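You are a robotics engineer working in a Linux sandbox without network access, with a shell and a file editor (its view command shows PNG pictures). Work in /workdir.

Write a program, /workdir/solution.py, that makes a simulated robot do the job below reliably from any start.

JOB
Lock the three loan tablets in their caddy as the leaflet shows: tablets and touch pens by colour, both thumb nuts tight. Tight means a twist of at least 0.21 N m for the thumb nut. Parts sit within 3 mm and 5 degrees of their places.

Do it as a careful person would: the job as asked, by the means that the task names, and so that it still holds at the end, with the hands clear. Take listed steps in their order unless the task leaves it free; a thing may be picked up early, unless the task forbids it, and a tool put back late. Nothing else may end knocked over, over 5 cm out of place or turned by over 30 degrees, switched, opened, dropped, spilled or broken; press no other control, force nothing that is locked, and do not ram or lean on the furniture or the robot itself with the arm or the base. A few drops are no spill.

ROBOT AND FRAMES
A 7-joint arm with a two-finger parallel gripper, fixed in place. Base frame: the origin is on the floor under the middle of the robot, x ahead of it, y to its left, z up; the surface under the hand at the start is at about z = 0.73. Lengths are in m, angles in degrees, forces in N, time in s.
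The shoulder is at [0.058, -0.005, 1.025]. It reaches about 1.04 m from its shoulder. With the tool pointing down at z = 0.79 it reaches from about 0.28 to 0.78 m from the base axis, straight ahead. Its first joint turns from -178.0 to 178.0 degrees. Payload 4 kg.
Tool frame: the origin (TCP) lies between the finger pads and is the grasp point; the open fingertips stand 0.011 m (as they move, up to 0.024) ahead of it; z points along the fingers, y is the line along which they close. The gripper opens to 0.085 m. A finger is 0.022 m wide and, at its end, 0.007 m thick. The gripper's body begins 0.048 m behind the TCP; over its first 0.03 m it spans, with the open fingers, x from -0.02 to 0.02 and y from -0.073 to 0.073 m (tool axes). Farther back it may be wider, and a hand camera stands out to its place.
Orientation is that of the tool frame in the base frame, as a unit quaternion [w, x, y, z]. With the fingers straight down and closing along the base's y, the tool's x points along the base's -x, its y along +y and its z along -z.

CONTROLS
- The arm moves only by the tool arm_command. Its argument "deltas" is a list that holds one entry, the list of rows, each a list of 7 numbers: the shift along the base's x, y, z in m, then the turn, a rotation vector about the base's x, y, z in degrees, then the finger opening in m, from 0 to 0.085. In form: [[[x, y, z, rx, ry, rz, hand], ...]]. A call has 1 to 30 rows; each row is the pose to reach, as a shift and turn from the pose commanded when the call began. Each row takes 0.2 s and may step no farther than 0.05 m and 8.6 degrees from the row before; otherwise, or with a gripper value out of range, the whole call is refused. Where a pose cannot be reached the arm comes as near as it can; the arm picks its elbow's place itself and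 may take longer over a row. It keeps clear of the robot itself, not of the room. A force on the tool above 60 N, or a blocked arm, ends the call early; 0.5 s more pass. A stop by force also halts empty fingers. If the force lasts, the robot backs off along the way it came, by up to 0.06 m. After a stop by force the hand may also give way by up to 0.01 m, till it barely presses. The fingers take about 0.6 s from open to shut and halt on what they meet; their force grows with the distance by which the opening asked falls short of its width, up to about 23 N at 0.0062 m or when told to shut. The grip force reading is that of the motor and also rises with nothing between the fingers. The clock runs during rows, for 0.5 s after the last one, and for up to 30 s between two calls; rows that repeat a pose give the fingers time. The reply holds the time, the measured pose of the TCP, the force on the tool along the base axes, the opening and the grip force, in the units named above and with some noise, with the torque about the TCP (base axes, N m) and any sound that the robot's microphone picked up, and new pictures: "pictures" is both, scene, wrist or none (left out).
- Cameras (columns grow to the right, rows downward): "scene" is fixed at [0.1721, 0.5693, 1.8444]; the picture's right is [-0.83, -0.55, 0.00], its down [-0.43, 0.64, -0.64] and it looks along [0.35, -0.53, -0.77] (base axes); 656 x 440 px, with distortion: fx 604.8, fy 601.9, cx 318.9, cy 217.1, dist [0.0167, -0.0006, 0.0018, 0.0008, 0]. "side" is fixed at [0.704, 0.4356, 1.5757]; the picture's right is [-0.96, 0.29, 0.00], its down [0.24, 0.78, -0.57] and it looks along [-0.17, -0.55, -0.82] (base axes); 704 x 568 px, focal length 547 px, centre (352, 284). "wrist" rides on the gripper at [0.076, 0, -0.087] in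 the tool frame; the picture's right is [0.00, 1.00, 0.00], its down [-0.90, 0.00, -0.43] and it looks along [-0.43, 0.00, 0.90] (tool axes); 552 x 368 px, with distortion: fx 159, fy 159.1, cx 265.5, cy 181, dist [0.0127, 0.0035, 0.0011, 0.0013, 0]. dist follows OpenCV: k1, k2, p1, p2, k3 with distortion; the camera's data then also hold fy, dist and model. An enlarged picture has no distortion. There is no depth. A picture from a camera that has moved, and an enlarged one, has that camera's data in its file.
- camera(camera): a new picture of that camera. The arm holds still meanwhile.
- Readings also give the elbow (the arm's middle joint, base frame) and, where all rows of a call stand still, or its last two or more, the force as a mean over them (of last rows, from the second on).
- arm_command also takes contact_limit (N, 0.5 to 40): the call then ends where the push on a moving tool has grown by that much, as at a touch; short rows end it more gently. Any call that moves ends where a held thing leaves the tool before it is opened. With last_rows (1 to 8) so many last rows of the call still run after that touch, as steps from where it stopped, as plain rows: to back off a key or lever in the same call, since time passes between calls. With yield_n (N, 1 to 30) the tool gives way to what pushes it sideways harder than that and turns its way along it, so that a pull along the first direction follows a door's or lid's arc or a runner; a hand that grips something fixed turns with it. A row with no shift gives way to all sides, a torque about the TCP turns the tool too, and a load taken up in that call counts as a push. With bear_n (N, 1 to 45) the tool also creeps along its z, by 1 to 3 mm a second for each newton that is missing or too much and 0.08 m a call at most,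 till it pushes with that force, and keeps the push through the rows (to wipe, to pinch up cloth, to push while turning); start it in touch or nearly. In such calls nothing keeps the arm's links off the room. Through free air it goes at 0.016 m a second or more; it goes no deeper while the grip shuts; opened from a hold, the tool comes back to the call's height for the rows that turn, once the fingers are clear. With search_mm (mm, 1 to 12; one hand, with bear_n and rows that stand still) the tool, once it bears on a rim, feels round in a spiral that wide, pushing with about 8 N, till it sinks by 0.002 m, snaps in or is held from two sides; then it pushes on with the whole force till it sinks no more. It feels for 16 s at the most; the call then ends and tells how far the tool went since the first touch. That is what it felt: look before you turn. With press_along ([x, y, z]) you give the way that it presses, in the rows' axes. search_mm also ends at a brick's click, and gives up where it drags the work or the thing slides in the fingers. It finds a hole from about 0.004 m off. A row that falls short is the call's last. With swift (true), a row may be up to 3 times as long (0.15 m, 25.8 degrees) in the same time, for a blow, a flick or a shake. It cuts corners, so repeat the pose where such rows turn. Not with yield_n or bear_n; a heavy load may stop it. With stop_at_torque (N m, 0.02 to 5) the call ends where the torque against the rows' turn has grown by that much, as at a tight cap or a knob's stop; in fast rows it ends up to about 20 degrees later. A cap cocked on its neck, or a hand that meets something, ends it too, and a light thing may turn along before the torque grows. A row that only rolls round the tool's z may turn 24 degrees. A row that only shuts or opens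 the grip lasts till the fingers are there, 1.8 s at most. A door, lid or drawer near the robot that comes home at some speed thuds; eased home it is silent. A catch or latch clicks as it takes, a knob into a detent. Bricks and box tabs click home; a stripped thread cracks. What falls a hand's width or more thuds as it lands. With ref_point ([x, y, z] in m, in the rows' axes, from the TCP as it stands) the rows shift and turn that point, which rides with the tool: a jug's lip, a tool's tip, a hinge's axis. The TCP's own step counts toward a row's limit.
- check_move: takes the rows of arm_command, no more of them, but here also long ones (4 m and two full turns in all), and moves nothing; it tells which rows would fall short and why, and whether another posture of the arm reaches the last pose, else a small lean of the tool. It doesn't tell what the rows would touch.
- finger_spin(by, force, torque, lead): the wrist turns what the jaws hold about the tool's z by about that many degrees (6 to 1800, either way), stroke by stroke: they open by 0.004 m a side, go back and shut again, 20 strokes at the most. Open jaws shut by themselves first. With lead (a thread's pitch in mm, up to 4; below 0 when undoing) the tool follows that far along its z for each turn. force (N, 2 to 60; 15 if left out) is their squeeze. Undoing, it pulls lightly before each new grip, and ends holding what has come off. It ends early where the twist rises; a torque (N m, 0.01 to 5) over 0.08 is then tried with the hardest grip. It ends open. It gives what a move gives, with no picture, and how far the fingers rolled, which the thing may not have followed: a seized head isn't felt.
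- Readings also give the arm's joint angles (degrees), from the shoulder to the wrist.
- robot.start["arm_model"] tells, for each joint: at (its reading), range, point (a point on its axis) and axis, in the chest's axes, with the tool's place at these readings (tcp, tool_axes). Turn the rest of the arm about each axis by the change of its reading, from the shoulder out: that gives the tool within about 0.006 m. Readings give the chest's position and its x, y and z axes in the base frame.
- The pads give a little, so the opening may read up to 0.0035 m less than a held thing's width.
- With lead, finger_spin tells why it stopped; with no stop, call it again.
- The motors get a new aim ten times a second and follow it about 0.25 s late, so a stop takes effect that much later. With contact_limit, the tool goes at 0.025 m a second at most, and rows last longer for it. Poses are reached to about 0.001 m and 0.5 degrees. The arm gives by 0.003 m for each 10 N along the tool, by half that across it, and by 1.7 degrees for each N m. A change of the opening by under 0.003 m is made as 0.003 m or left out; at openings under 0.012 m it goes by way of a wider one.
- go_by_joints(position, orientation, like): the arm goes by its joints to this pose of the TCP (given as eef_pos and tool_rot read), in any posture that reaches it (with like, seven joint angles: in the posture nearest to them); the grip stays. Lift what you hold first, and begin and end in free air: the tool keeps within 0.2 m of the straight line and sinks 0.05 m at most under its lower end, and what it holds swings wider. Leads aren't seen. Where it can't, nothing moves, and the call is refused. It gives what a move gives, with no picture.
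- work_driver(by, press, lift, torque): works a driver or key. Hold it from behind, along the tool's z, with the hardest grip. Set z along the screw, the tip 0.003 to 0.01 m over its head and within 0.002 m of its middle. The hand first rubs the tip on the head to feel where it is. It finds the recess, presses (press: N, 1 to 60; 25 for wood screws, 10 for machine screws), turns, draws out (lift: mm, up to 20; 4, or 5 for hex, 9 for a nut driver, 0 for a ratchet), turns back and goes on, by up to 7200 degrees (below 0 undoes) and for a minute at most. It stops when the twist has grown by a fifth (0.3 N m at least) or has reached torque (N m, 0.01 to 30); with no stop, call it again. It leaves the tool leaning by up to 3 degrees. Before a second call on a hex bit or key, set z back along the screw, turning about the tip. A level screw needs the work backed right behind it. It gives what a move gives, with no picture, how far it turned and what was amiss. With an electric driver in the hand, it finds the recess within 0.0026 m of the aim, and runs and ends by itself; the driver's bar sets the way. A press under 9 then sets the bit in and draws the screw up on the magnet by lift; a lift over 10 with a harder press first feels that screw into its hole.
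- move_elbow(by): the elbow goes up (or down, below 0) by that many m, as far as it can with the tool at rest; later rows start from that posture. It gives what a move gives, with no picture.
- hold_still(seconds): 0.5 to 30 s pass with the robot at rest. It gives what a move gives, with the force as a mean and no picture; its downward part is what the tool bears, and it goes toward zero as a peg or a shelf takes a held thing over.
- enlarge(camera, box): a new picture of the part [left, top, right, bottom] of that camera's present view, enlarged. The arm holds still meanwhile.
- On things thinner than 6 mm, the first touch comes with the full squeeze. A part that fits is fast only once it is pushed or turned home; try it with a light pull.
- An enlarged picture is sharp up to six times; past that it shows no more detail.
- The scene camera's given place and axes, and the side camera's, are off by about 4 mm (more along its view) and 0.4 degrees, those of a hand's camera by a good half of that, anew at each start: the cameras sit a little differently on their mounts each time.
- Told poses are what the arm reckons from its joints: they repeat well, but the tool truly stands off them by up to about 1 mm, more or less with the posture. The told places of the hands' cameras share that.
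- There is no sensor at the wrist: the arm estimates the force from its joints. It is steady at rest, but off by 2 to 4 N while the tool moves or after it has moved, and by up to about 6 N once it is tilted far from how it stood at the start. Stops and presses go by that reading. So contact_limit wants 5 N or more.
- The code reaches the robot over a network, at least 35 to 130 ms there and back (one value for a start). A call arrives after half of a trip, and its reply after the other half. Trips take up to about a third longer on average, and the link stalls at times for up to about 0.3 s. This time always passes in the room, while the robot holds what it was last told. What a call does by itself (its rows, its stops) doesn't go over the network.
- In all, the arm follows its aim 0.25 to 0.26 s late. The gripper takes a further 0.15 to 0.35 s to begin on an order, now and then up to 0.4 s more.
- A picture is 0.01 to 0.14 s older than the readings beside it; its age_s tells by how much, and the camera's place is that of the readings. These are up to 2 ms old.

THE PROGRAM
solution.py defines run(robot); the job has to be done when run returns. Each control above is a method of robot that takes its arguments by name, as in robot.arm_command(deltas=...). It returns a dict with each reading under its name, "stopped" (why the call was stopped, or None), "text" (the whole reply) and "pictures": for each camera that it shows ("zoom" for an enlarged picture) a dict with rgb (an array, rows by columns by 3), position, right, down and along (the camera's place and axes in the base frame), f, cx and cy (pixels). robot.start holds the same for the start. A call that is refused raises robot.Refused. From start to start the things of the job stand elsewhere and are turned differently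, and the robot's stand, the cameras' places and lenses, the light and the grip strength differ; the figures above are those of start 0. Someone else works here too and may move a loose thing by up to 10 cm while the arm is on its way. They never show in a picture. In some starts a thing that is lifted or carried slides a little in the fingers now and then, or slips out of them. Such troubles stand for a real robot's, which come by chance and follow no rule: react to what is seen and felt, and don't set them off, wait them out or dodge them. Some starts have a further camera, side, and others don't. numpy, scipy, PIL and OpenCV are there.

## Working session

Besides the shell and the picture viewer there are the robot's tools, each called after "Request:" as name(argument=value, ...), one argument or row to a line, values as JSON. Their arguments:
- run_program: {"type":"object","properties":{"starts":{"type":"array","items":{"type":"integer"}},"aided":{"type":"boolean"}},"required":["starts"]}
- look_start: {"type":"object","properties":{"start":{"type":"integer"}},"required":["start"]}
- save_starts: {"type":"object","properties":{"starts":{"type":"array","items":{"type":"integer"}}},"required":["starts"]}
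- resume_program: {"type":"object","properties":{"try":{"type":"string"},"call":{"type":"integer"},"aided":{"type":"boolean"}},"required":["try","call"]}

Start 0 reads:
clock: 0.0
eef_pos: [0.4681, -0.2768, 1.0287]
tool_rot: [0.001, 0.0, 1.0, 0.0]
ft_force: [0.0, 0.0, 0.0]
ft_torque: [0.0, 0.0, 0.0]
finger_gap: 0.0852
finger_force: 0.1
joint angles: [-16.7, 27.3, 28.8, 76.6, -13.0, 79.3, -134.8]
elbow: [0.2449, -0.062, 1.3971]
chest position: [-0.0, -0.0, 1.0248]
chest axes: [[1.0, 0.0, 0.0], [0.0, 1.0, 0.0], [0.0, 0.0, 1.0]]
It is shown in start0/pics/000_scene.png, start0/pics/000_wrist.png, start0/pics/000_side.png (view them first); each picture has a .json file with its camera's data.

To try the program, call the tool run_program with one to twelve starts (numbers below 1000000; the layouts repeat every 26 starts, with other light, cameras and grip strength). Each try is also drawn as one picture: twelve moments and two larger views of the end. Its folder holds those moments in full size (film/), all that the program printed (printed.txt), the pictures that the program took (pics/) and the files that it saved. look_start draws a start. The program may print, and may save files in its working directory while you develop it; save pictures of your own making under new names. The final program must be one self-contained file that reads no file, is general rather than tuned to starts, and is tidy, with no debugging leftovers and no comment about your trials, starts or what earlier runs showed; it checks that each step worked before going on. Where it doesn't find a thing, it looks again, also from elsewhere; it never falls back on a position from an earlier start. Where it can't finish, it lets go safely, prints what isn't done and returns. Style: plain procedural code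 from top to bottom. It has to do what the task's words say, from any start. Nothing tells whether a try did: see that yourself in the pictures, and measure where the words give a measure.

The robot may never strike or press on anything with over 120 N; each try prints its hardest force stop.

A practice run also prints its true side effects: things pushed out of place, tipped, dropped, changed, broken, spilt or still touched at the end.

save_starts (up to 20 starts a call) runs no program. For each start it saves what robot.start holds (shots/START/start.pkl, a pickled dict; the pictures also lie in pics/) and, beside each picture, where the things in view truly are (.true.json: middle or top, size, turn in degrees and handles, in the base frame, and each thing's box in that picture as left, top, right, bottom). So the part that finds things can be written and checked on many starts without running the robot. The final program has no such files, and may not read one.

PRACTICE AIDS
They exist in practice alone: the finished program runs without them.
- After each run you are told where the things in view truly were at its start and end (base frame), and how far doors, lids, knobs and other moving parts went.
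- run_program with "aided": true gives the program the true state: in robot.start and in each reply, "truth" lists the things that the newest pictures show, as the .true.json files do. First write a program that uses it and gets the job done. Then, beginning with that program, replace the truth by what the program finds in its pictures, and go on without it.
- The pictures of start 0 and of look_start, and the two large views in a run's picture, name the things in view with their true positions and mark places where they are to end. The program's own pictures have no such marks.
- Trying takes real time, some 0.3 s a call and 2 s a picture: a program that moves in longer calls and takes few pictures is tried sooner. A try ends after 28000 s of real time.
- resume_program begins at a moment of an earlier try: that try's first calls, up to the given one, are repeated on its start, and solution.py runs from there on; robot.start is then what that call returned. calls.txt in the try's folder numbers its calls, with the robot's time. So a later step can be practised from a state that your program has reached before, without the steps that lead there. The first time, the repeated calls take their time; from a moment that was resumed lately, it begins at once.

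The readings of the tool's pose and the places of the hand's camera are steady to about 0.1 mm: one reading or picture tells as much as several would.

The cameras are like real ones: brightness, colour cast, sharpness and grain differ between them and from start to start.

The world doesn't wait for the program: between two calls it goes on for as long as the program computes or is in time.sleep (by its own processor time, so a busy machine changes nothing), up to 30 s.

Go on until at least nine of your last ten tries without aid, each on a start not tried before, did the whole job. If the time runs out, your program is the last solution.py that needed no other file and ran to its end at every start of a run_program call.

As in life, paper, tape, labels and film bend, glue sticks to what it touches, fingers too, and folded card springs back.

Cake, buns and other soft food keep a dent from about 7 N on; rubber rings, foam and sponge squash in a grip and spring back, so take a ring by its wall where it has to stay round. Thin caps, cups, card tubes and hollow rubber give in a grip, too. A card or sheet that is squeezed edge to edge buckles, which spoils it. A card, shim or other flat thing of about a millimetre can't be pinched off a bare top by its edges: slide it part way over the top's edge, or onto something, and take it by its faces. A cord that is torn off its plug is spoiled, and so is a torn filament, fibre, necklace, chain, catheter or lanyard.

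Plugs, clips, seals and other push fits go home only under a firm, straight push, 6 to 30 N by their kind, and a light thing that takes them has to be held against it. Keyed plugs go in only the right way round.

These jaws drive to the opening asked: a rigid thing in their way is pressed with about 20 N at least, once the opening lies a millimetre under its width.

```bash
cd /workdir && ls -laR . | head -50 && cat start0/pics/*.json && nproc && free -g && python3 -c "import cv2, scipy, numpy; print(cv2.__version__, scipy.__version__, numpy.__version__)"
```

```text
.:
total 16
drwxr-xr-x  4 agent agent 4096 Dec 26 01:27 .
drwxr-xr-x 22 root  root  4096 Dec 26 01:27 ..
drwxr-xr-x  2 agent agent 4096 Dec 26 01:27 pics
drwxr-xr-x  3 agent agent 4096 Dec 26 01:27 start0

./pics:
total 8
drwxr-xr-x 2 agent agent 4096 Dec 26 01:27 .
drwxr-xr-x 4 agent agent 4096 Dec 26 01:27 ..

./start0:
total 12
drwxr-xr-x 3 agent agent 4096 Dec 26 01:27 .
drwxr-xr-x 4 agent agent 4096 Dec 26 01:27 ..
drwxr-xr-x 2 agent agent 4096 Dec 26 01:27 pics

./start0/pics:
total 1280
drwxr-xr-x 2 agent agent   4096 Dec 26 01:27 .
drwxr-xr-x 3 agent agent   4096 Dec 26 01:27 ..
-rw-r--r-- 1 agent agent    277 Jan  1  1970 000_scene.json
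-rw-r--r-- 1 agent agent 430063 Jan  1  1970 000_scene.png
-rw-r--r-- 1 agent agent    197 Jan  1  1970 000_side.json
-rw-r--r-- 1 agent agent 590342 Jan  1  1970 000_side.png
-rw-r--r-- 1 agent agent    273 Jan  1  1970 000_wrist.json
-rw-r--r-- 1 agent agent 266068 Jan  1  1970 000_wrist.png
{"position": [0.1721, 0.5693, 1.8444], "right": [-0.8327, -0.5537, 0.0], "down": [-0.4255, 0.6399, -0.6399], "along": [0.3543, -0.5329, -0.7684], "f": 604.8, "cx": 318.9, "cy": 217.1, "fy": 601.9, "dist": [0.0167, -0.0006, 0.0018, 0.0008, 0], "model": "radial", "age_s": 0.091}{"position": [0.704, 0.4356, 1.5757], "right": [-0.9575, 0.2886, 0.0], "down": [0.2366, 0.7849, -0.5727], "along": [-0.1653, -0.5483, -0.8198], "f": 546.7, "cx": 352.0, "cy": 284.0, "age_s": 0.081}{"position": [0.3928, -0.2759, 1.1151], "right": [0.0006, 1.0, -0.0005], "down": [0.902, -0.0003, 0.4317], "along": [0.4317, -0.0007, -0.902], "f": 159.0, "cx": 265.5, "cy": 181.0, "fy": 159.1, "dist": [0.0127, 0.0035, 0.0011, 0.0013, 0], "model": "radial", "age_s": 0.071}2
               total        used        free      shared  buff/cache   available
Mem:               3           0           3           0           0           3
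Swap:              0           0           0
4.12.0 1.16.1 2.3.5
```

View /workdir/start0/pics/000_scene.png

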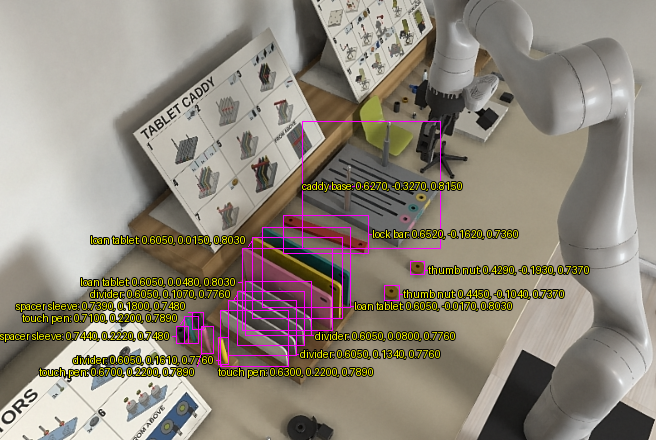

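View /workdir/start0/pics/000_wrist.png

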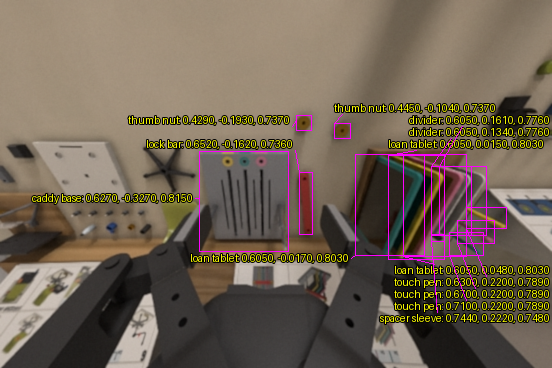

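View /workdir/start0/pics/000_side.png

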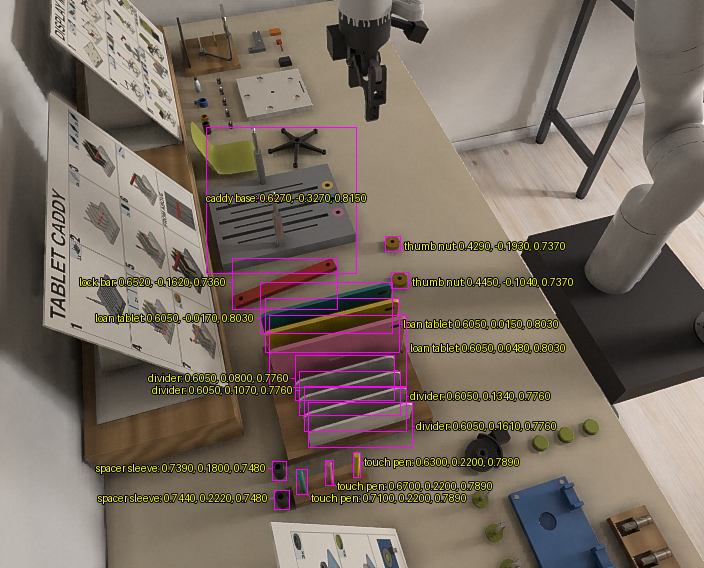

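```bash
cd /workdir && cat > solution.py <<'EOF'
import numpy as np, pickle
def run(robot):
    s = robot.start
    print({k:(v if k!='pictures' else list(v)) for k,v in s.items()})
    for box in ([130,20,340,250],[135,90,225,180],[180,60,270,150],[220,25,310,115],[160,140,250,240],[210,120,300,220],[250,90,340,180],[290,110,450,260],[160,200,380,400]):
        r = robot.enlarge(camera='scene', box=box)
        print(r['text'])
    for box in ([190,110,370,290],[240,240,440,460],[250,420,400,530]):
        r = robot.enlarge(camera='side', box=box)
EOF
```

```text
(no output)
```

Request:
run_program(
  starts=[0],
  aided=true,
)

```text
start 0: the program ran to its end; ended at 1 s after 12 calls; force stops 0; side effects: none; picture: runs/001_start0/film.png
truly, at the start (base frame, m): caddy base middle [0.627, -0.327, 0.815], turned -90.0 degrees; loan tablet middle [0.605, -0.017, 0.803], turned -90.0 degrees; loan tablet middle [0.605, 0.015, 0.803], turned -90.0 degrees; loan tablet middle [0.605, 0.048, 0.803], turned -90.0 degrees; divider middle [0.605, 0.08, 0.776], turned -90.0 degrees; divider middle [0.605, 0.107, 0.776], turned -90.0 degrees; divider middle [0.605, 0.134, 0.776], turned -90.0 degrees; divider middle [0.605, 0.161, 0.776], turned -90.0 degrees; touch pen middle [0.63, 0.22, 0.789], turned -90.0 degrees; touch pen middle [0.67, 0.22, 0.789], turned -90.0 degrees; touch pen middle [0.71, 0.22, 0.789], turned -90.0 degrees; lock bar middle [0.652, -0.162, 0.736], turned 9.0 degrees; spacer sleeve middle [0.744, 0.222, 0.748], turned 137.0 degrees; spacer sleeve middle [0.739, 0.18, 0.748], turned -32.0 degrees; thumb nut middle [0.429, -0.193, 0.737], turned 105.0 degrees; thumb nut middle [0.445, -0.104, 0.737], turned -85.0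 degrees
truly, at the end (base frame, m): caddy base middle [0.627, -0.327, 0.815], turned -90.0 degrees; loan tablet middle [0.605, -0.017, 0.803], turned -90.0 degrees; loan tablet middle [0.605, 0.015, 0.803], turned -90.0 degrees; loan tablet middle [0.605, 0.048, 0.803], turned -90.0 degrees; divider middle [0.605, 0.08, 0.776], turned -90.0 degrees; divider middle [0.605, 0.107, 0.776], turned -90.0 degrees; divider middle [0.605, 0.134, 0.776], turned -90.0 degrees; divider middle [0.605, 0.161, 0.776], turned -90.0 degrees; touch pen middle [0.63, 0.22, 0.789], turned -90.0 degrees; touch pen middle [0.67, 0.22, 0.789], turned -90.0 degrees; touch pen middle [0.71, 0.22, 0.789], turned -90.0 degrees; lock bar middle [0.652, -0.162, 0.736], turned 9.0 degrees; spacer sleeve middle [0.744, 0.222, 0.748], turned 137.0 degrees; spacer sleeve middle [0.739, 0.18, 0.748], turned -32.0 degrees; thumb nut middle [0.429, -0.193, 0.737], turned 105.0 degrees; thumb nut middle [0.445, -0.104, 0.737], turned -85.0 degrees
top_z': [0.734, 0.819]}, {'name': 'divider', 'centre': [0.605, 0.161, 0.776], 'size': [0.004, 0.16, 0.085], 'yaw': -90.0, 'tilt': 0, 'foot_top_z': [0.734, 0.819]}, {'name': 'touch pen', 'centre': [0.63, 0.22, 0.789], 'size': [0.009, 0.009, 0.11], 'yaw': -90.0, 'tilt': 0, 'foot_top_z': [0.734, 0.844]}, {'name': 'touch pen', 'centre': [0.67, 0.22, 0.789], 'size': [0.009, 0.009, 0.11], 'yaw': -90.0, 'tilt': 0, 'foot_top_z': [0.734, 0.844]}, {'name': 'touch pen', 'centre': [0.71, 0.22, 0.789], 'size': [0.009, 0.009, 0.11], 'yaw': -90.0, 'tilt': 0, 'foot_top_z': [0.734, 0.844]}, {'name': 'lock bar', 'centre': [0.652, -0.162, 0.736], 'size': [0.204, 0.024, 0.012], 'yaw': 9.0, 'tilt': 0, 'foot_top_z': [0.73, 0.742]}, {'name': 'spacer sleeve', 'centre': [0.744, 0.222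, 0.748], 'size': [0.018, 0.018, 0.036], 'yaw': 137.0, 'tilt': 0, 'foot_top_z': [0.73, 0.766]}, {'name': 'spacer sleeve', 'centre': [0.739, 0.18, 0.748], 'size': [0.018, 0.018, 0.036], 'yaw': -32.0, 'tilt': 0, 'foot_top_z': [0.73, 0.766]}, {'name': 'thumb nut', 'centre': [0.429, -0.193, 0.737], 'size': [0.03, 0.03, 0.014], 'yaw': 105.0, 'tilt': 0, 'foot_top_z': [0.73, 0.744]}, {'name': 'thumb nut', 'centre': [0.445, -0.104, 0.737], 'size': [0.03, 0.03, 0.014], 'yaw': -85.0, 'tilt': 0, 'foot_top_z': [0.73, 0.744]}], 'pictures': ['scene', 'wrist', 'side'], 'arm_model': {'at': [-16.7, 27.26, 28.8, 76.58, -12.99, 79.32, -134.84], 'range': [[-175.0, 175.0], [-126.0, 126.0], [-175.0, 175.0], [2.0, 145.0], [-175.0, 175.0], [-117.0, 117.0], [-175.0, 175.0]], 'point': [[0.06, 0.0, -0.1284], [0.0585, -0.0051, 0.0], [0.1489, -0.0389, 0.187], [0.2455, -0.0621, 0.3726], [0.3941, -0.2028, 0.3328], [0.4676, -0.2765, 0.3133], [0.4679, -0.2765, 0.1458]], 'axis': [[0.0, 0.0, 1.0], [0.2873, 0.9578, 0.0], [-0.4388, 0.1316, -0.8889], [0.6619, 0.7163, -0.2207], [-0.6929, 0.6971, 0.1842], [0.7092, 0.705, 0.0003], [-0.0009, 0.0006, 1.0]], 'slides': [False, False, False, False, False, False, False], 'tcp': [0.468, -0.2766, 0.0038], 'tool_axes': [[-1.0, 0.0003, -0.0009], [0.0003, 1.0, -0.0006], [0.0009, -0.0006, -1.0]]}}
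1.92 times; it has an f, cx and cy of its own
4.91 times; it has an f, cx and cy of its own
4.90 times; it has an f, cx and cy of its own
4.91 times; it has an f, cx and cy of its own
4.41 times; it has an f, cx and cy of its own
4.41 times; it has an f, cx and cy of its own
4.91 times; it has an f, cx and cy of its own
2.94 times; it has an f, cx and cy of its own
2.21 times; it has an f, cx and cy of its own
```

Request:
save_starts(
  starts=[0,1,2,3,4,5,6,7,8,9,10,11,12],
)

```text
shots/0: start.pkl, pics/000_scene.true.json, pics/000_wrist.true.json, pics/000_side.true.json
shots/1: start.pkl, pics/000_scene.true.json, pics/000_wrist.true.json, pics/000_side.true.json
shots/2: start.pkl, pics/000_scene.true.json, pics/000_wrist.true.json, pics/000_side.true.json
shots/3: start.pkl, pics/000_scene.true.json, pics/000_wrist.true.json, pics/000_side.true.json
shots/4: start.pkl, pics/000_scene.true.json, pics/000_wrist.true.json, pics/000_side.true.json
shots/5: start.pkl, pics/000_scene.true.json, pics/000_wrist.true.json, pics/000_side.true.json
shots/6: start.pkl, pics/000_scene.true.json, pics/000_wrist.true.json, pics/000_side.true.json
shots/7: start.pkl, pics/000_scene.true.json, pics/000_wrist.true.json, pics/000_side.true.json
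shots/8: start.pkl, pics/000_scene.true.json, pics/000_wrist.true.json, pics/000_side.true.json
shots/9: start.pkl, pics/000_scene.true.json, pics/000_wrist.true.json, pics/000_side.true.json
shots/10: start.pkl, pics/000_scene.true.json, pics/000_wrist.true.json, pics/000_side.true.json
shots/11: start.pkl, pics/000_scene.true.json, pics/000_wrist.true.json, pics/000_side.true.json
shots/12: start.pkl, pics/000_scene.true.json, pics/000_wrist.true.json, pics/000_side.true.json
```

```bash
cd /workdir && ls -R runs/001_start0 && head -c 6000 runs/001_start0/printed.txt; cat shots/0/pics/000_scene.true.json | head -c 3000
```

```text
runs/001_start0:
calls.txt
film
film.png
pics
printed.txt
solution.py

runs/001_start0/film:
00_0s.png
01_0s.png
02_0s.png
03_0s.png
04_0s.png
05_0s.png
06_1s.png
07_1s.png
08_1s.png
09_1s.png
10_1s.png
11_1s.png

runs/001_start0/pics:
000_scene.json
000_scene.png
000_side.json
000_side.png
000_wrist.json
000_wrist.png
001_zoom.json
001_zoom.png
002_zoom.json
002_zoom.png
003_zoom.json
003_zoom.png
004_zoom.json
004_zoom.png
005_zoom.json
005_zoom.png
006_zoom.json
006_zoom.png
007_zoom.json
007_zoom.png
008_zoom.json
008_zoom.png
009_zoom.json
009_zoom.png
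010_zoom.json
010_zoom.png
011_zoom.json
011_zoom.png
012_zoom.json
012_zoom.png
{'stopped': None, 'text': 'clock: 0.0\neef_pos: [0.4681, -0.2768, 1.0287]\ntool_rot: [0.001, 0.0, 1.0, 0.0]\nft_force: [0.0, 0.0, 0.0]\nft_torque: [0.0, 0.0, 0.0]\nfinger_gap: 0.0852\nfinger_force: 0.1\njoint angles: [-16.7, 27.3, 28.8, 76.6, -13.0, 79.3, -134.8]\nelbow: [0.2449, -0.062, 1.3971]\nchest position: [-0.0, -0.0, 1.0248]\nchest axes: [[1.0, 0.0, 0.0], [0.0, 1.0, 0.0], [0.0, 0.0, 1.0]]', 'clock': 0.0, 'eef_pos': [0.4681, -0.2768, 1.0287], 'tool_rot': [0.001, 0.0, 1.0, 0.0], 'ft_force': [0.0, 0.0, 0.0], 'ft_torque': [0.0, 0.0, 0.0], 'finger_gap': 0.0852, 'finger_force': 0.1, 'joint angles': [-16.7, 27.3, 28.8, 76.6, -13.0, 79.3, -134.8], 'elbow': [0.2449, -0.062, 1.3971], 'chest position': [-0.0, -0.0, 1.0248], 'chest axes': [[1.0, 0.0, 0.0], [0.0, 1.0, 0.0], [0.0, 0.0, 1.0]], 'truth': [{'name': 'caddy base', 'centre': [0.627, -0.327, 0.815], 'size': [0.208, 0.264, 0.169], 'yaw': -90.0, 'tilt': 0, 'foot_top_z': [0.73, 0.899]}, {'name': 'loan tablet', 'centre': [0.605, -0.017, 0.803], 'size': [0.007, 0.213, 0.138], 'yaw': -90.0, 'tilt': 0, 'foot_top_z': [0.734, 0.872]}, {'name': 'loan tablet', 'centre': [0.605, 0.015, 0.803], 'size': [0.007, 0.213, 0.138], 'yaw': -90.0, 'tilt': 0, 'foot_top_z': [0.734, 0.872]}, {'name': 'loan tablet', 'centre': [0.605, 0.048, 0.803], 'size': [0.007, 0.213, 0.138], 'yaw': -90.0, 'tilt': 0, 'foot_top_z': [0.734, 0.872]}, {'name': 'divider', 'centre': [0.605, 0.08, 0.776], 'size': [0.004, 0.16, 0.085], 'yaw': -90.0, 'tilt': 0, 'foot_top_z': [0.734, 0.819]}, {'name': 'divider', 'centre': [0.605, 0.107, 0.776], 'size': [0.004, 0.16, 0.085], 'yaw': -90.0, 'tilt': 0, 'foot_top_z': [0.734, 0.819]}, {'name': 'divider', 'centre': [0.605, 0.134, 0.776], 'size':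 [0.004, 0.16, 0.085], 'yaw': -90.0, 'tilt': 0, 'foot_top_z': [0.734, 0.819]}, {'name': 'divider', 'centre': [0.605, 0.161, 0.776], 'size': [0.004, 0.16, 0.085], 'yaw': -90.0, 'tilt': 0, 'foot_top_z': [0.734, 0.819]}, {'name': 'touch pen', 'centre': [0.63, 0.22, 0.789], 'size': [0.009, 0.009, 0.11], 'yaw': -90.0, 'tilt': 0, 'foot_top_z': [0.734, 0.844]}, {'name': 'touch pen', 'centre': [0.67, 0.22, 0.789], 'size': [0.009, 0.009, 0.11], 'yaw': -90.0, 'tilt': 0, 'foot_top_z': [0.734, 0.844]}, {'name': 'touch pen', 'centre': [0.71, 0.22, 0.789], 'size': [0.009, 0.009, 0.11], 'yaw': -90.0, 'tilt': 0, 'foot_top_z': [0.734, 0.844]}, {'name': 'lock bar', 'centre': [0.652, -0.162, 0.736], 'size': [0.204, 0.024, 0.012], 'yaw': 9.0, 'tilt': 0, 'foot_top_z': [0.73, 0.742]}, {'name': 'spacer sleeve', 'centre': [0.744, 0.222, 0.748], 'size': [0.018, 0.018, 0.036], 'yaw': 137.0, 'tilt': 0, 'foot_top_z': [0.73, 0.766]}, {'name': 'spacer sleeve', 'centre': [0.739, 0.18, 0.748], 'size': [0.018, 0.018, 0.036], 'yaw': -32.0, 'tilt': 0, 'foot_top_z': [0.73, 0.766]}, {'name': 'thumb nut', 'centre': [0.429, -0.193, 0.737], 'size': [0.03, 0.03, 0.014], 'yaw': 105.0, 'tilt': 0, 'foot_top_z': [0.73, 0.744]}, {'name': 'thumb nut', 'centre': [0.445, -0.104, 0.737], 'size': [0.03, 0.03, 0.014], 'yaw': -85.0, 'tilt': 0, 'foot_top_z': [0.73, 0.744]}], 'pictures': ['scene', 'wrist', 'side'], 'arm_model': {'at': [-16.7, 27.26, 28.8, 76.58, -12.99, 79.32, -134.84], 'range': [[-175.0, 175.0], [-126.0, 126.0], [-175.0, 175.0], [2.0, 145.0], [-175.0, 175.0], [-117.0, 117.0], [-175.0, 175.0]], 'point': [[0.06, 0.0, -0.1284], [0.0585, -0.0051, 0.0], [0.1489, -0.0389, 0.187], [0.2455, -0.0621, 0.3726], [0.3941, -0.2028, 0.3328], [0.4676, -0.2765, 0.3133], [0.4679, -0.2765, 0.1458]], 'axis': [[0.0, 0.0, 1.0],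 [0.2873, 0.9578, 0.0], [-0.4388, 0.1316, -0.8889], [0.6619, 0.7163, -0.2207], [-0.6929, 0.6971, 0.1842], [0.7092, 0.705, 0.0003], [-0.0009, 0.0006, 1.0]], 'slides': [False, False, False, False, False, False, False], 'tcp': [0.468, -0.2766, 0.0038], 'tool_axes': [[-1.0, 0.0003, -0.0009], [0.0003, 1.0, -0.0006], [0.0009, -0.0006, -1.0]]}}
1.92 times; it has an f, cx and cy of its own
4.91 times; it has an f, cx and cy of its own
4.90 times; it has an f, cx and cy of its own
4.91 times; it has an f, cx and cy of its own
4.41 times; it has an f, cx and cy of its own
4.41 times; it has an f, cx and cy of its own
4.91 times; it has an f, cx and cy of its own
2.94 times; it has an f, cx and cy of its own
2.21 times; it has an f, cx and cy of its own
{"time_s": 0.0, "things": [{"name": "caddy base", "centre": [0.627, -0.327, 0.815], "size": [0.208, 0.264, 0.169], "yaw": -90.0, "tilt": 0, "foot_top_z": [0.73, 0.899], "box": [302, 121, 440, 248]}, {"name": "loan tablet", "centre": [0.605, -0.017, 0.803], "size": [0.007, 0.213, 0.138], "yaw": -90.0, "tilt": 0, "foot_top_z": [0.734, 0.872], "box": [262, 227, 350, 307]}, {"name": "loan tablet", "centre": [0.605, 0.015, 0.803], "size": [0.007, 0.213, 0.138], "yaw": -90.0, "tilt": 0, "foot_top_z": [0.734, 0.872], "box": [252, 237, 342, 318]}, {"name": "loan tablet", "centre": [0.605, 0.048, 0.803], "size": [0.007, 0.213, 0.138], "yaw": -90.0, "tilt": 0, "foot_top_z": [0.734, 0.872], "box": [242, 248, 332, 330]}, {"name": "divider", "centre": [0.605, 0.08, 0.776], "size": [0.004, 0.16, 0.085], "yaw": -90.0, "tilt": 0, "foot_top_z": [0.734, 0.819], "box": [245, 281, 311, 335]}, {"name": "divider", "centre": [0.605, 0.107, 0.776], "size": [0.004, 0.16, 0.085], "yaw": -90.0, "tilt": 0, "foot_top_z": [0.734, 0.819], "box": [237, 291, 304,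 345]}, {"name": "divider", "centre": [0.605, 0.134, 0.776], "size": [0.004, 0.16, 0.085], "yaw": -90.0, "tilt": 0, "foot_top_z": [0.734, 0.819], "box": [228, 300, 296, 355]}, {"name": "divider", "centre": [0.605, 0.161, 0.776], "size": [0.004, 0.16, 0.085], "yaw": -90.0, "tilt": 0, "foot_top_z": [0.734, 0.819], "box": [220, 310, 288, 366]}, {"name": "touch pen", "centre": [0.63, 0.22, 0.789], "size": [0.009, 0.009, 0.11], "yaw": -90.0, "tilt": 0, "foot_top_z": [0.734, 0.844], "box": [218, 337, 228, 364]}, {"name": "touch pen", "centre": [0.67, 0.22, 0.789], "size": [0.009, 0.009, 0.11], "yaw": -90.0, "tilt": 0, "foot_top_z": [0.734, 0.844], "box": [201, 326, 213, 353]}, {"name": "touch pen", "centre": [0.71, 0.22, 0.789], "size": [0.009, 0.009, 0.11], "yaw": -90.0, "tilt": 0, "foot_top_z": [0.734, 0.844], "box": [184, 316, 198, 343]}, {"name": "lock bar", "centre": [0.652, -0.162, 0.736], "size": [0.204, 0.024, 0.012], "yaw": 9.0, "tilt": 0, "foot_top_z": [0.73, 0.742], "box": [283, 215, 368, 253]}, {"name": "spacer sleeve", "centre": [0.744, 0.222, 0.748], "size": [0.018, 0.018, 0.036], "yaw": 137.0, "tilt": 0, "foot_top_z": [0.73, 0.766], "box": [176, 326, 188, 343]}, {"name": "spacer sleeve", "centre": [0.739, 0.18, 0.748], "size": [0.018, 0.018, 0.036], "yaw": -32.0, "tilt": 0, "foot_top_z": [0.73, 0.766], "box": [192, 312, 203, 329]}, {"name": "thumb nut", "centre": [0.429, -0.193, 0.737], "size": [0.03, 0.03, 0.014], "yaw": 105.0, "tilt": 0, "foot_top_z": [0.73, 0.744], "box": [410, 261, 424, 274]}, {"name": "thumb nut", "centre": [0.445, -0.104, 0.737], "size": [0.03, 0.03, 0.014], "yaw": -85.0, "tilt": 0, "foot_top_z": [0.73, 0.744], "box": [384, 285, 399, 300]}]}
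```

View /workdir/runs/001_start0/pics/001_zoom.png

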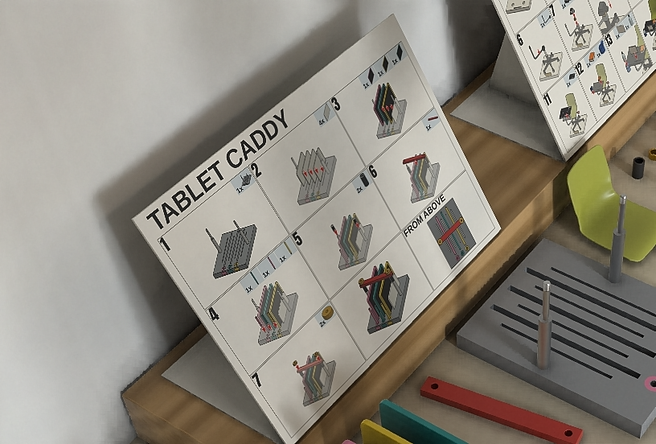

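```bash
cd /workdir && cat > tile.py <<'EOF'
import sys, cv2, numpy as np
def tile(files, out, cols=3, h=None):
    ims=[cv2.imread(f) if isinstance(f,str) else f for f in files]
    if h: ims=[cv2.resize(i,(int(i.shape[1]*h/i.shape[0]),h),interpolation=cv2.INTER_CUBIC if h>i.shape[0] else cv2.INTER_AREA) for i in ims]
    H=max(i.shape[0] for i in ims); W=max(i.shape[1] for i in ims)
    rows=(len(ims)+cols-1)//cols
    o=np.zeros((rows*H,cols*W,3),np.uint8)
    for k,i in enumerate(ims):
        o[k//cols*H:k//cols*H+i.shape[0],k%cols*W:k%cols*W+i.shape[1]]=i
    cv2.imwrite(out,o)
if __name__=='__main__':
    tile(sys.argv[4:],sys.argv[1],int(sys.argv[2]),int(sys.argv[3]) or None)
EOF
python3 tile.py pics/t.png 3 0 runs/001_start0/pics/00[2-7]_zoom.png; python3 tile.py pics/t2.png 3 0 runs/001_start0/pics/00[89]_zoom.png runs/001_start0/pics/01*_zoom.png
```

```text
(no output)
```

View /workdir/pics/t.png

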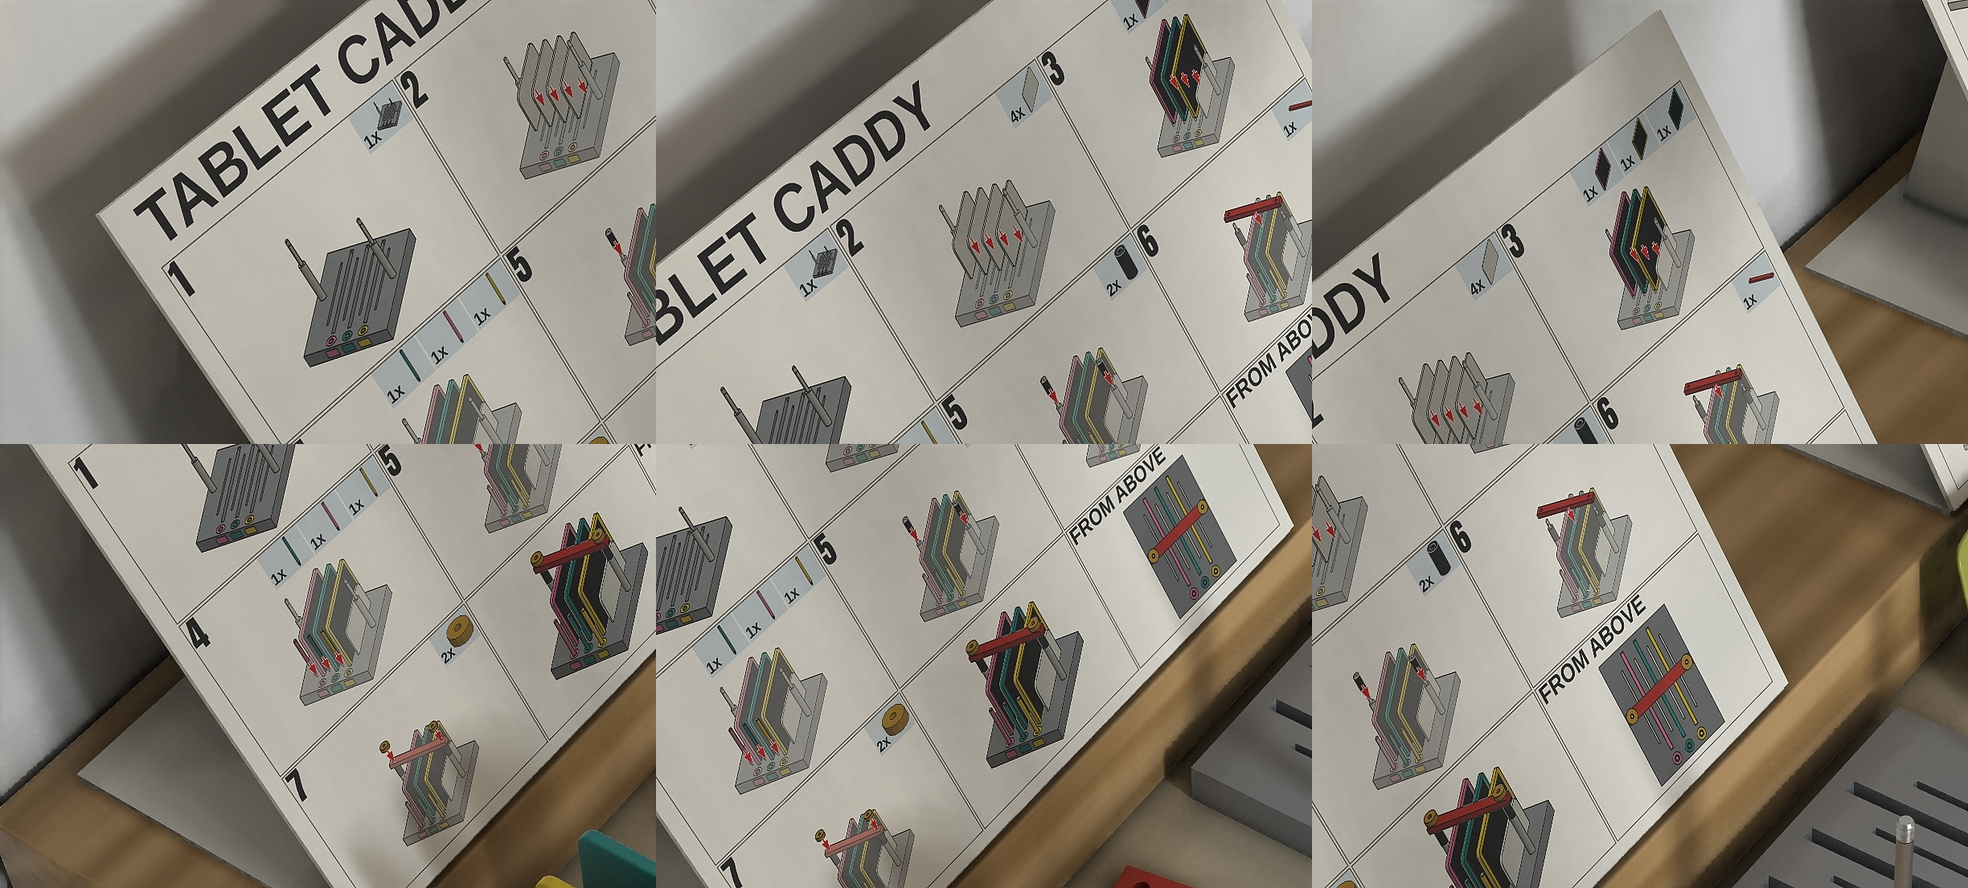

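View /workdir/pics/t2.png

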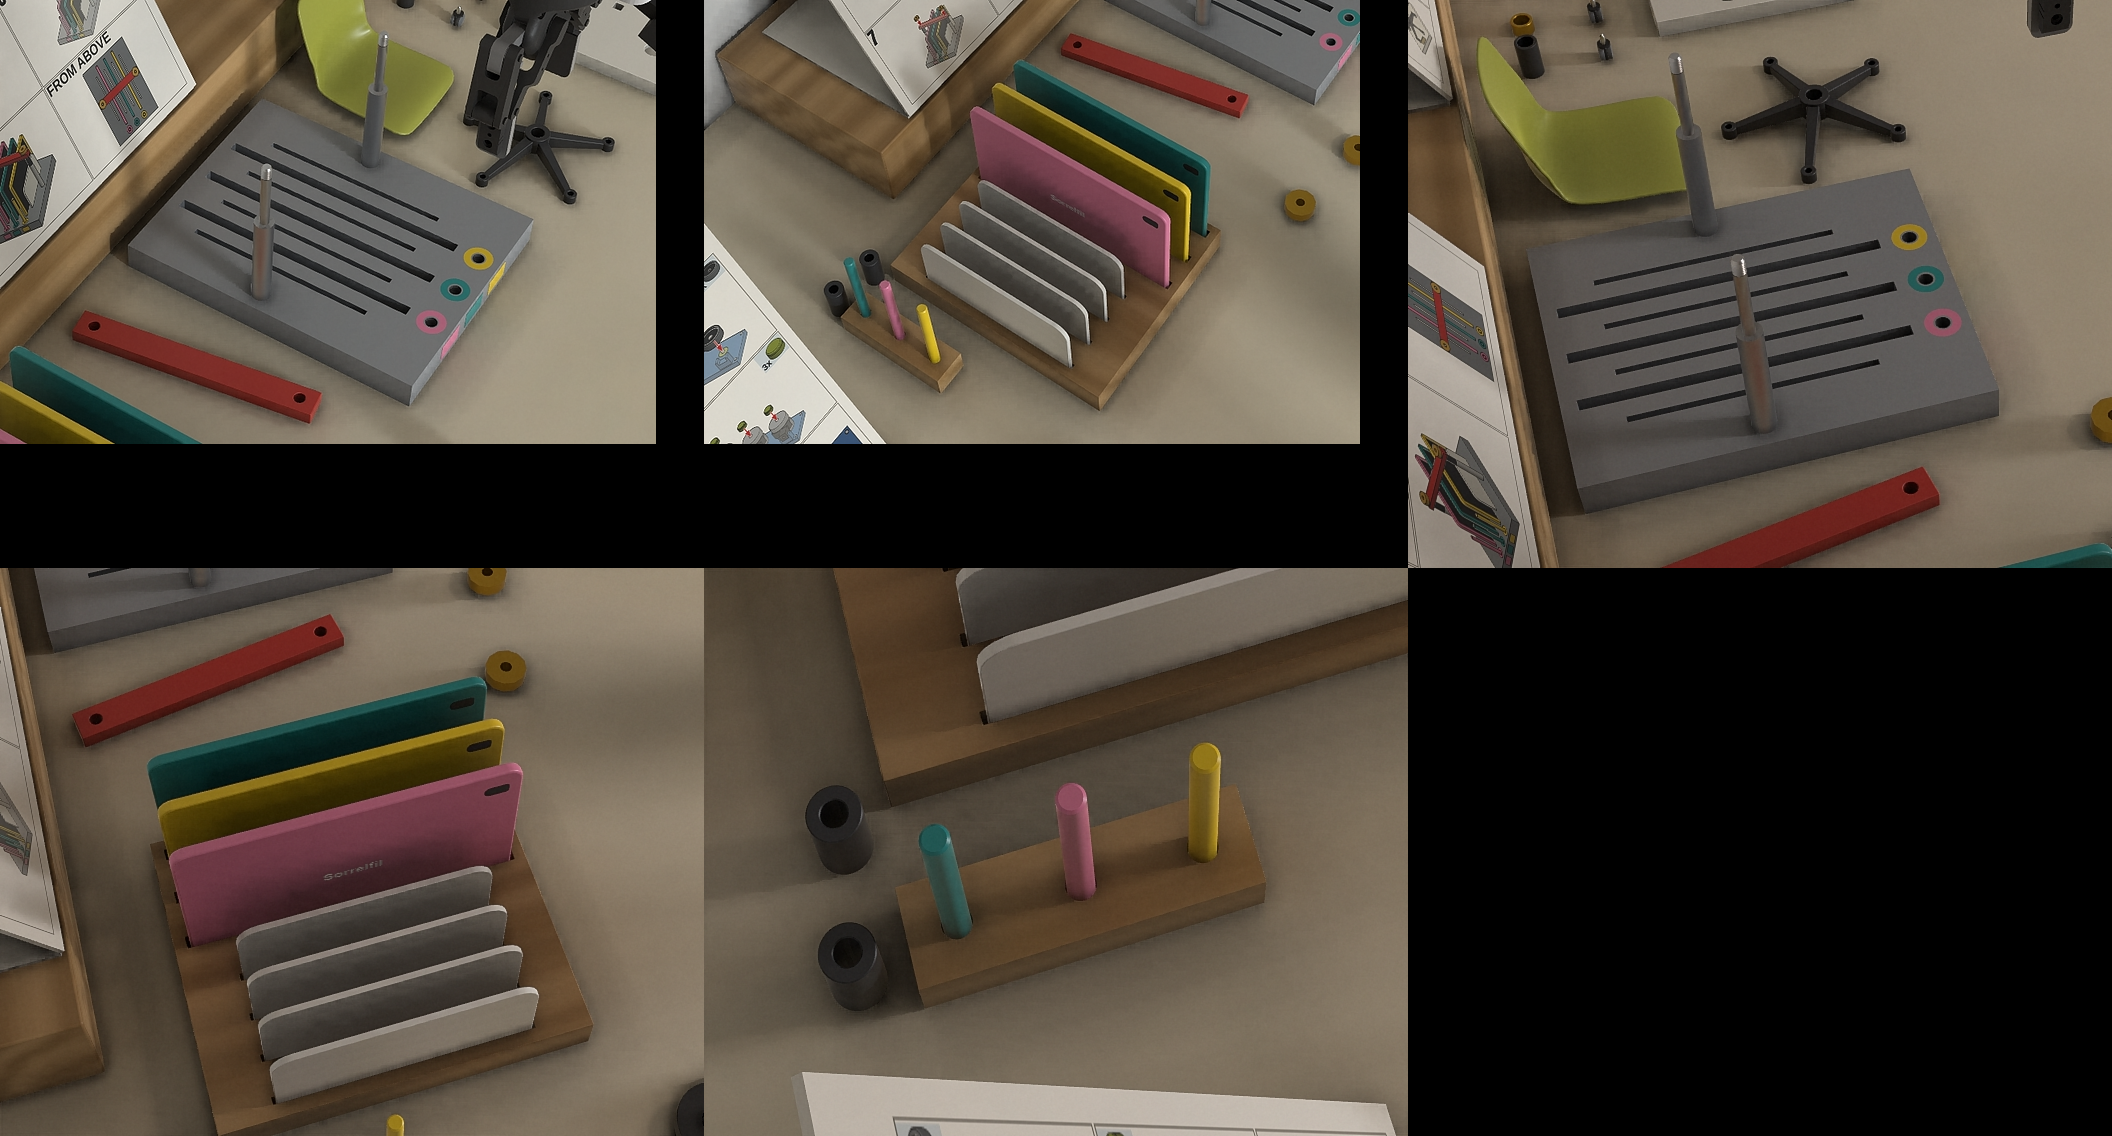

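Request:
save_starts(
  starts=[13,14,15,16,17,18,19,20,21,22,23,24,25],
)

```text
shots/13: start.pkl, pics/000_scene.true.json, pics/000_wrist.true.json, pics/000_side.true.json
shots/14: start.pkl, pics/000_scene.true.json, pics/000_wrist.true.json, pics/000_side.true.json
shots/15: start.pkl, pics/000_scene.true.json, pics/000_wrist.true.json, pics/000_side.true.json
shots/16: start.pkl, pics/000_scene.true.json, pics/000_wrist.true.json, pics/000_side.true.json
shots/17: start.pkl, pics/000_scene.true.json, pics/000_wrist.true.json, pics/000_side.true.json
shots/18: start.pkl, pics/000_scene.true.json, pics/000_wrist.true.json, pics/000_side.true.json
shots/19: start.pkl, pics/000_scene.true.json, pics/000_wrist.true.json, pics/000_side.true.json
shots/20: start.pkl, pics/000_scene.true.json, pics/000_wrist.true.json, pics/000_side.true.json
shots/21: start.pkl, pics/000_scene.true.json, pics/000_wrist.true.json, pics/000_side.true.json
shots/22: start.pkl, pics/000_scene.true.json, pics/000_wrist.true.json, pics/000_side.true.json
shots/23: start.pkl, pics/000_scene.true.json, pics/000_wrist.true.json, pics/000_side.true.json
shots/24: start.pkl, pics/000_scene.true.json, pics/000_wrist.true.json, pics/000_side.true.json
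shots/25: start.pkl, pics/000_scene.true.json, pics/000_wrist.true.json, pics/000_side.true.json
```

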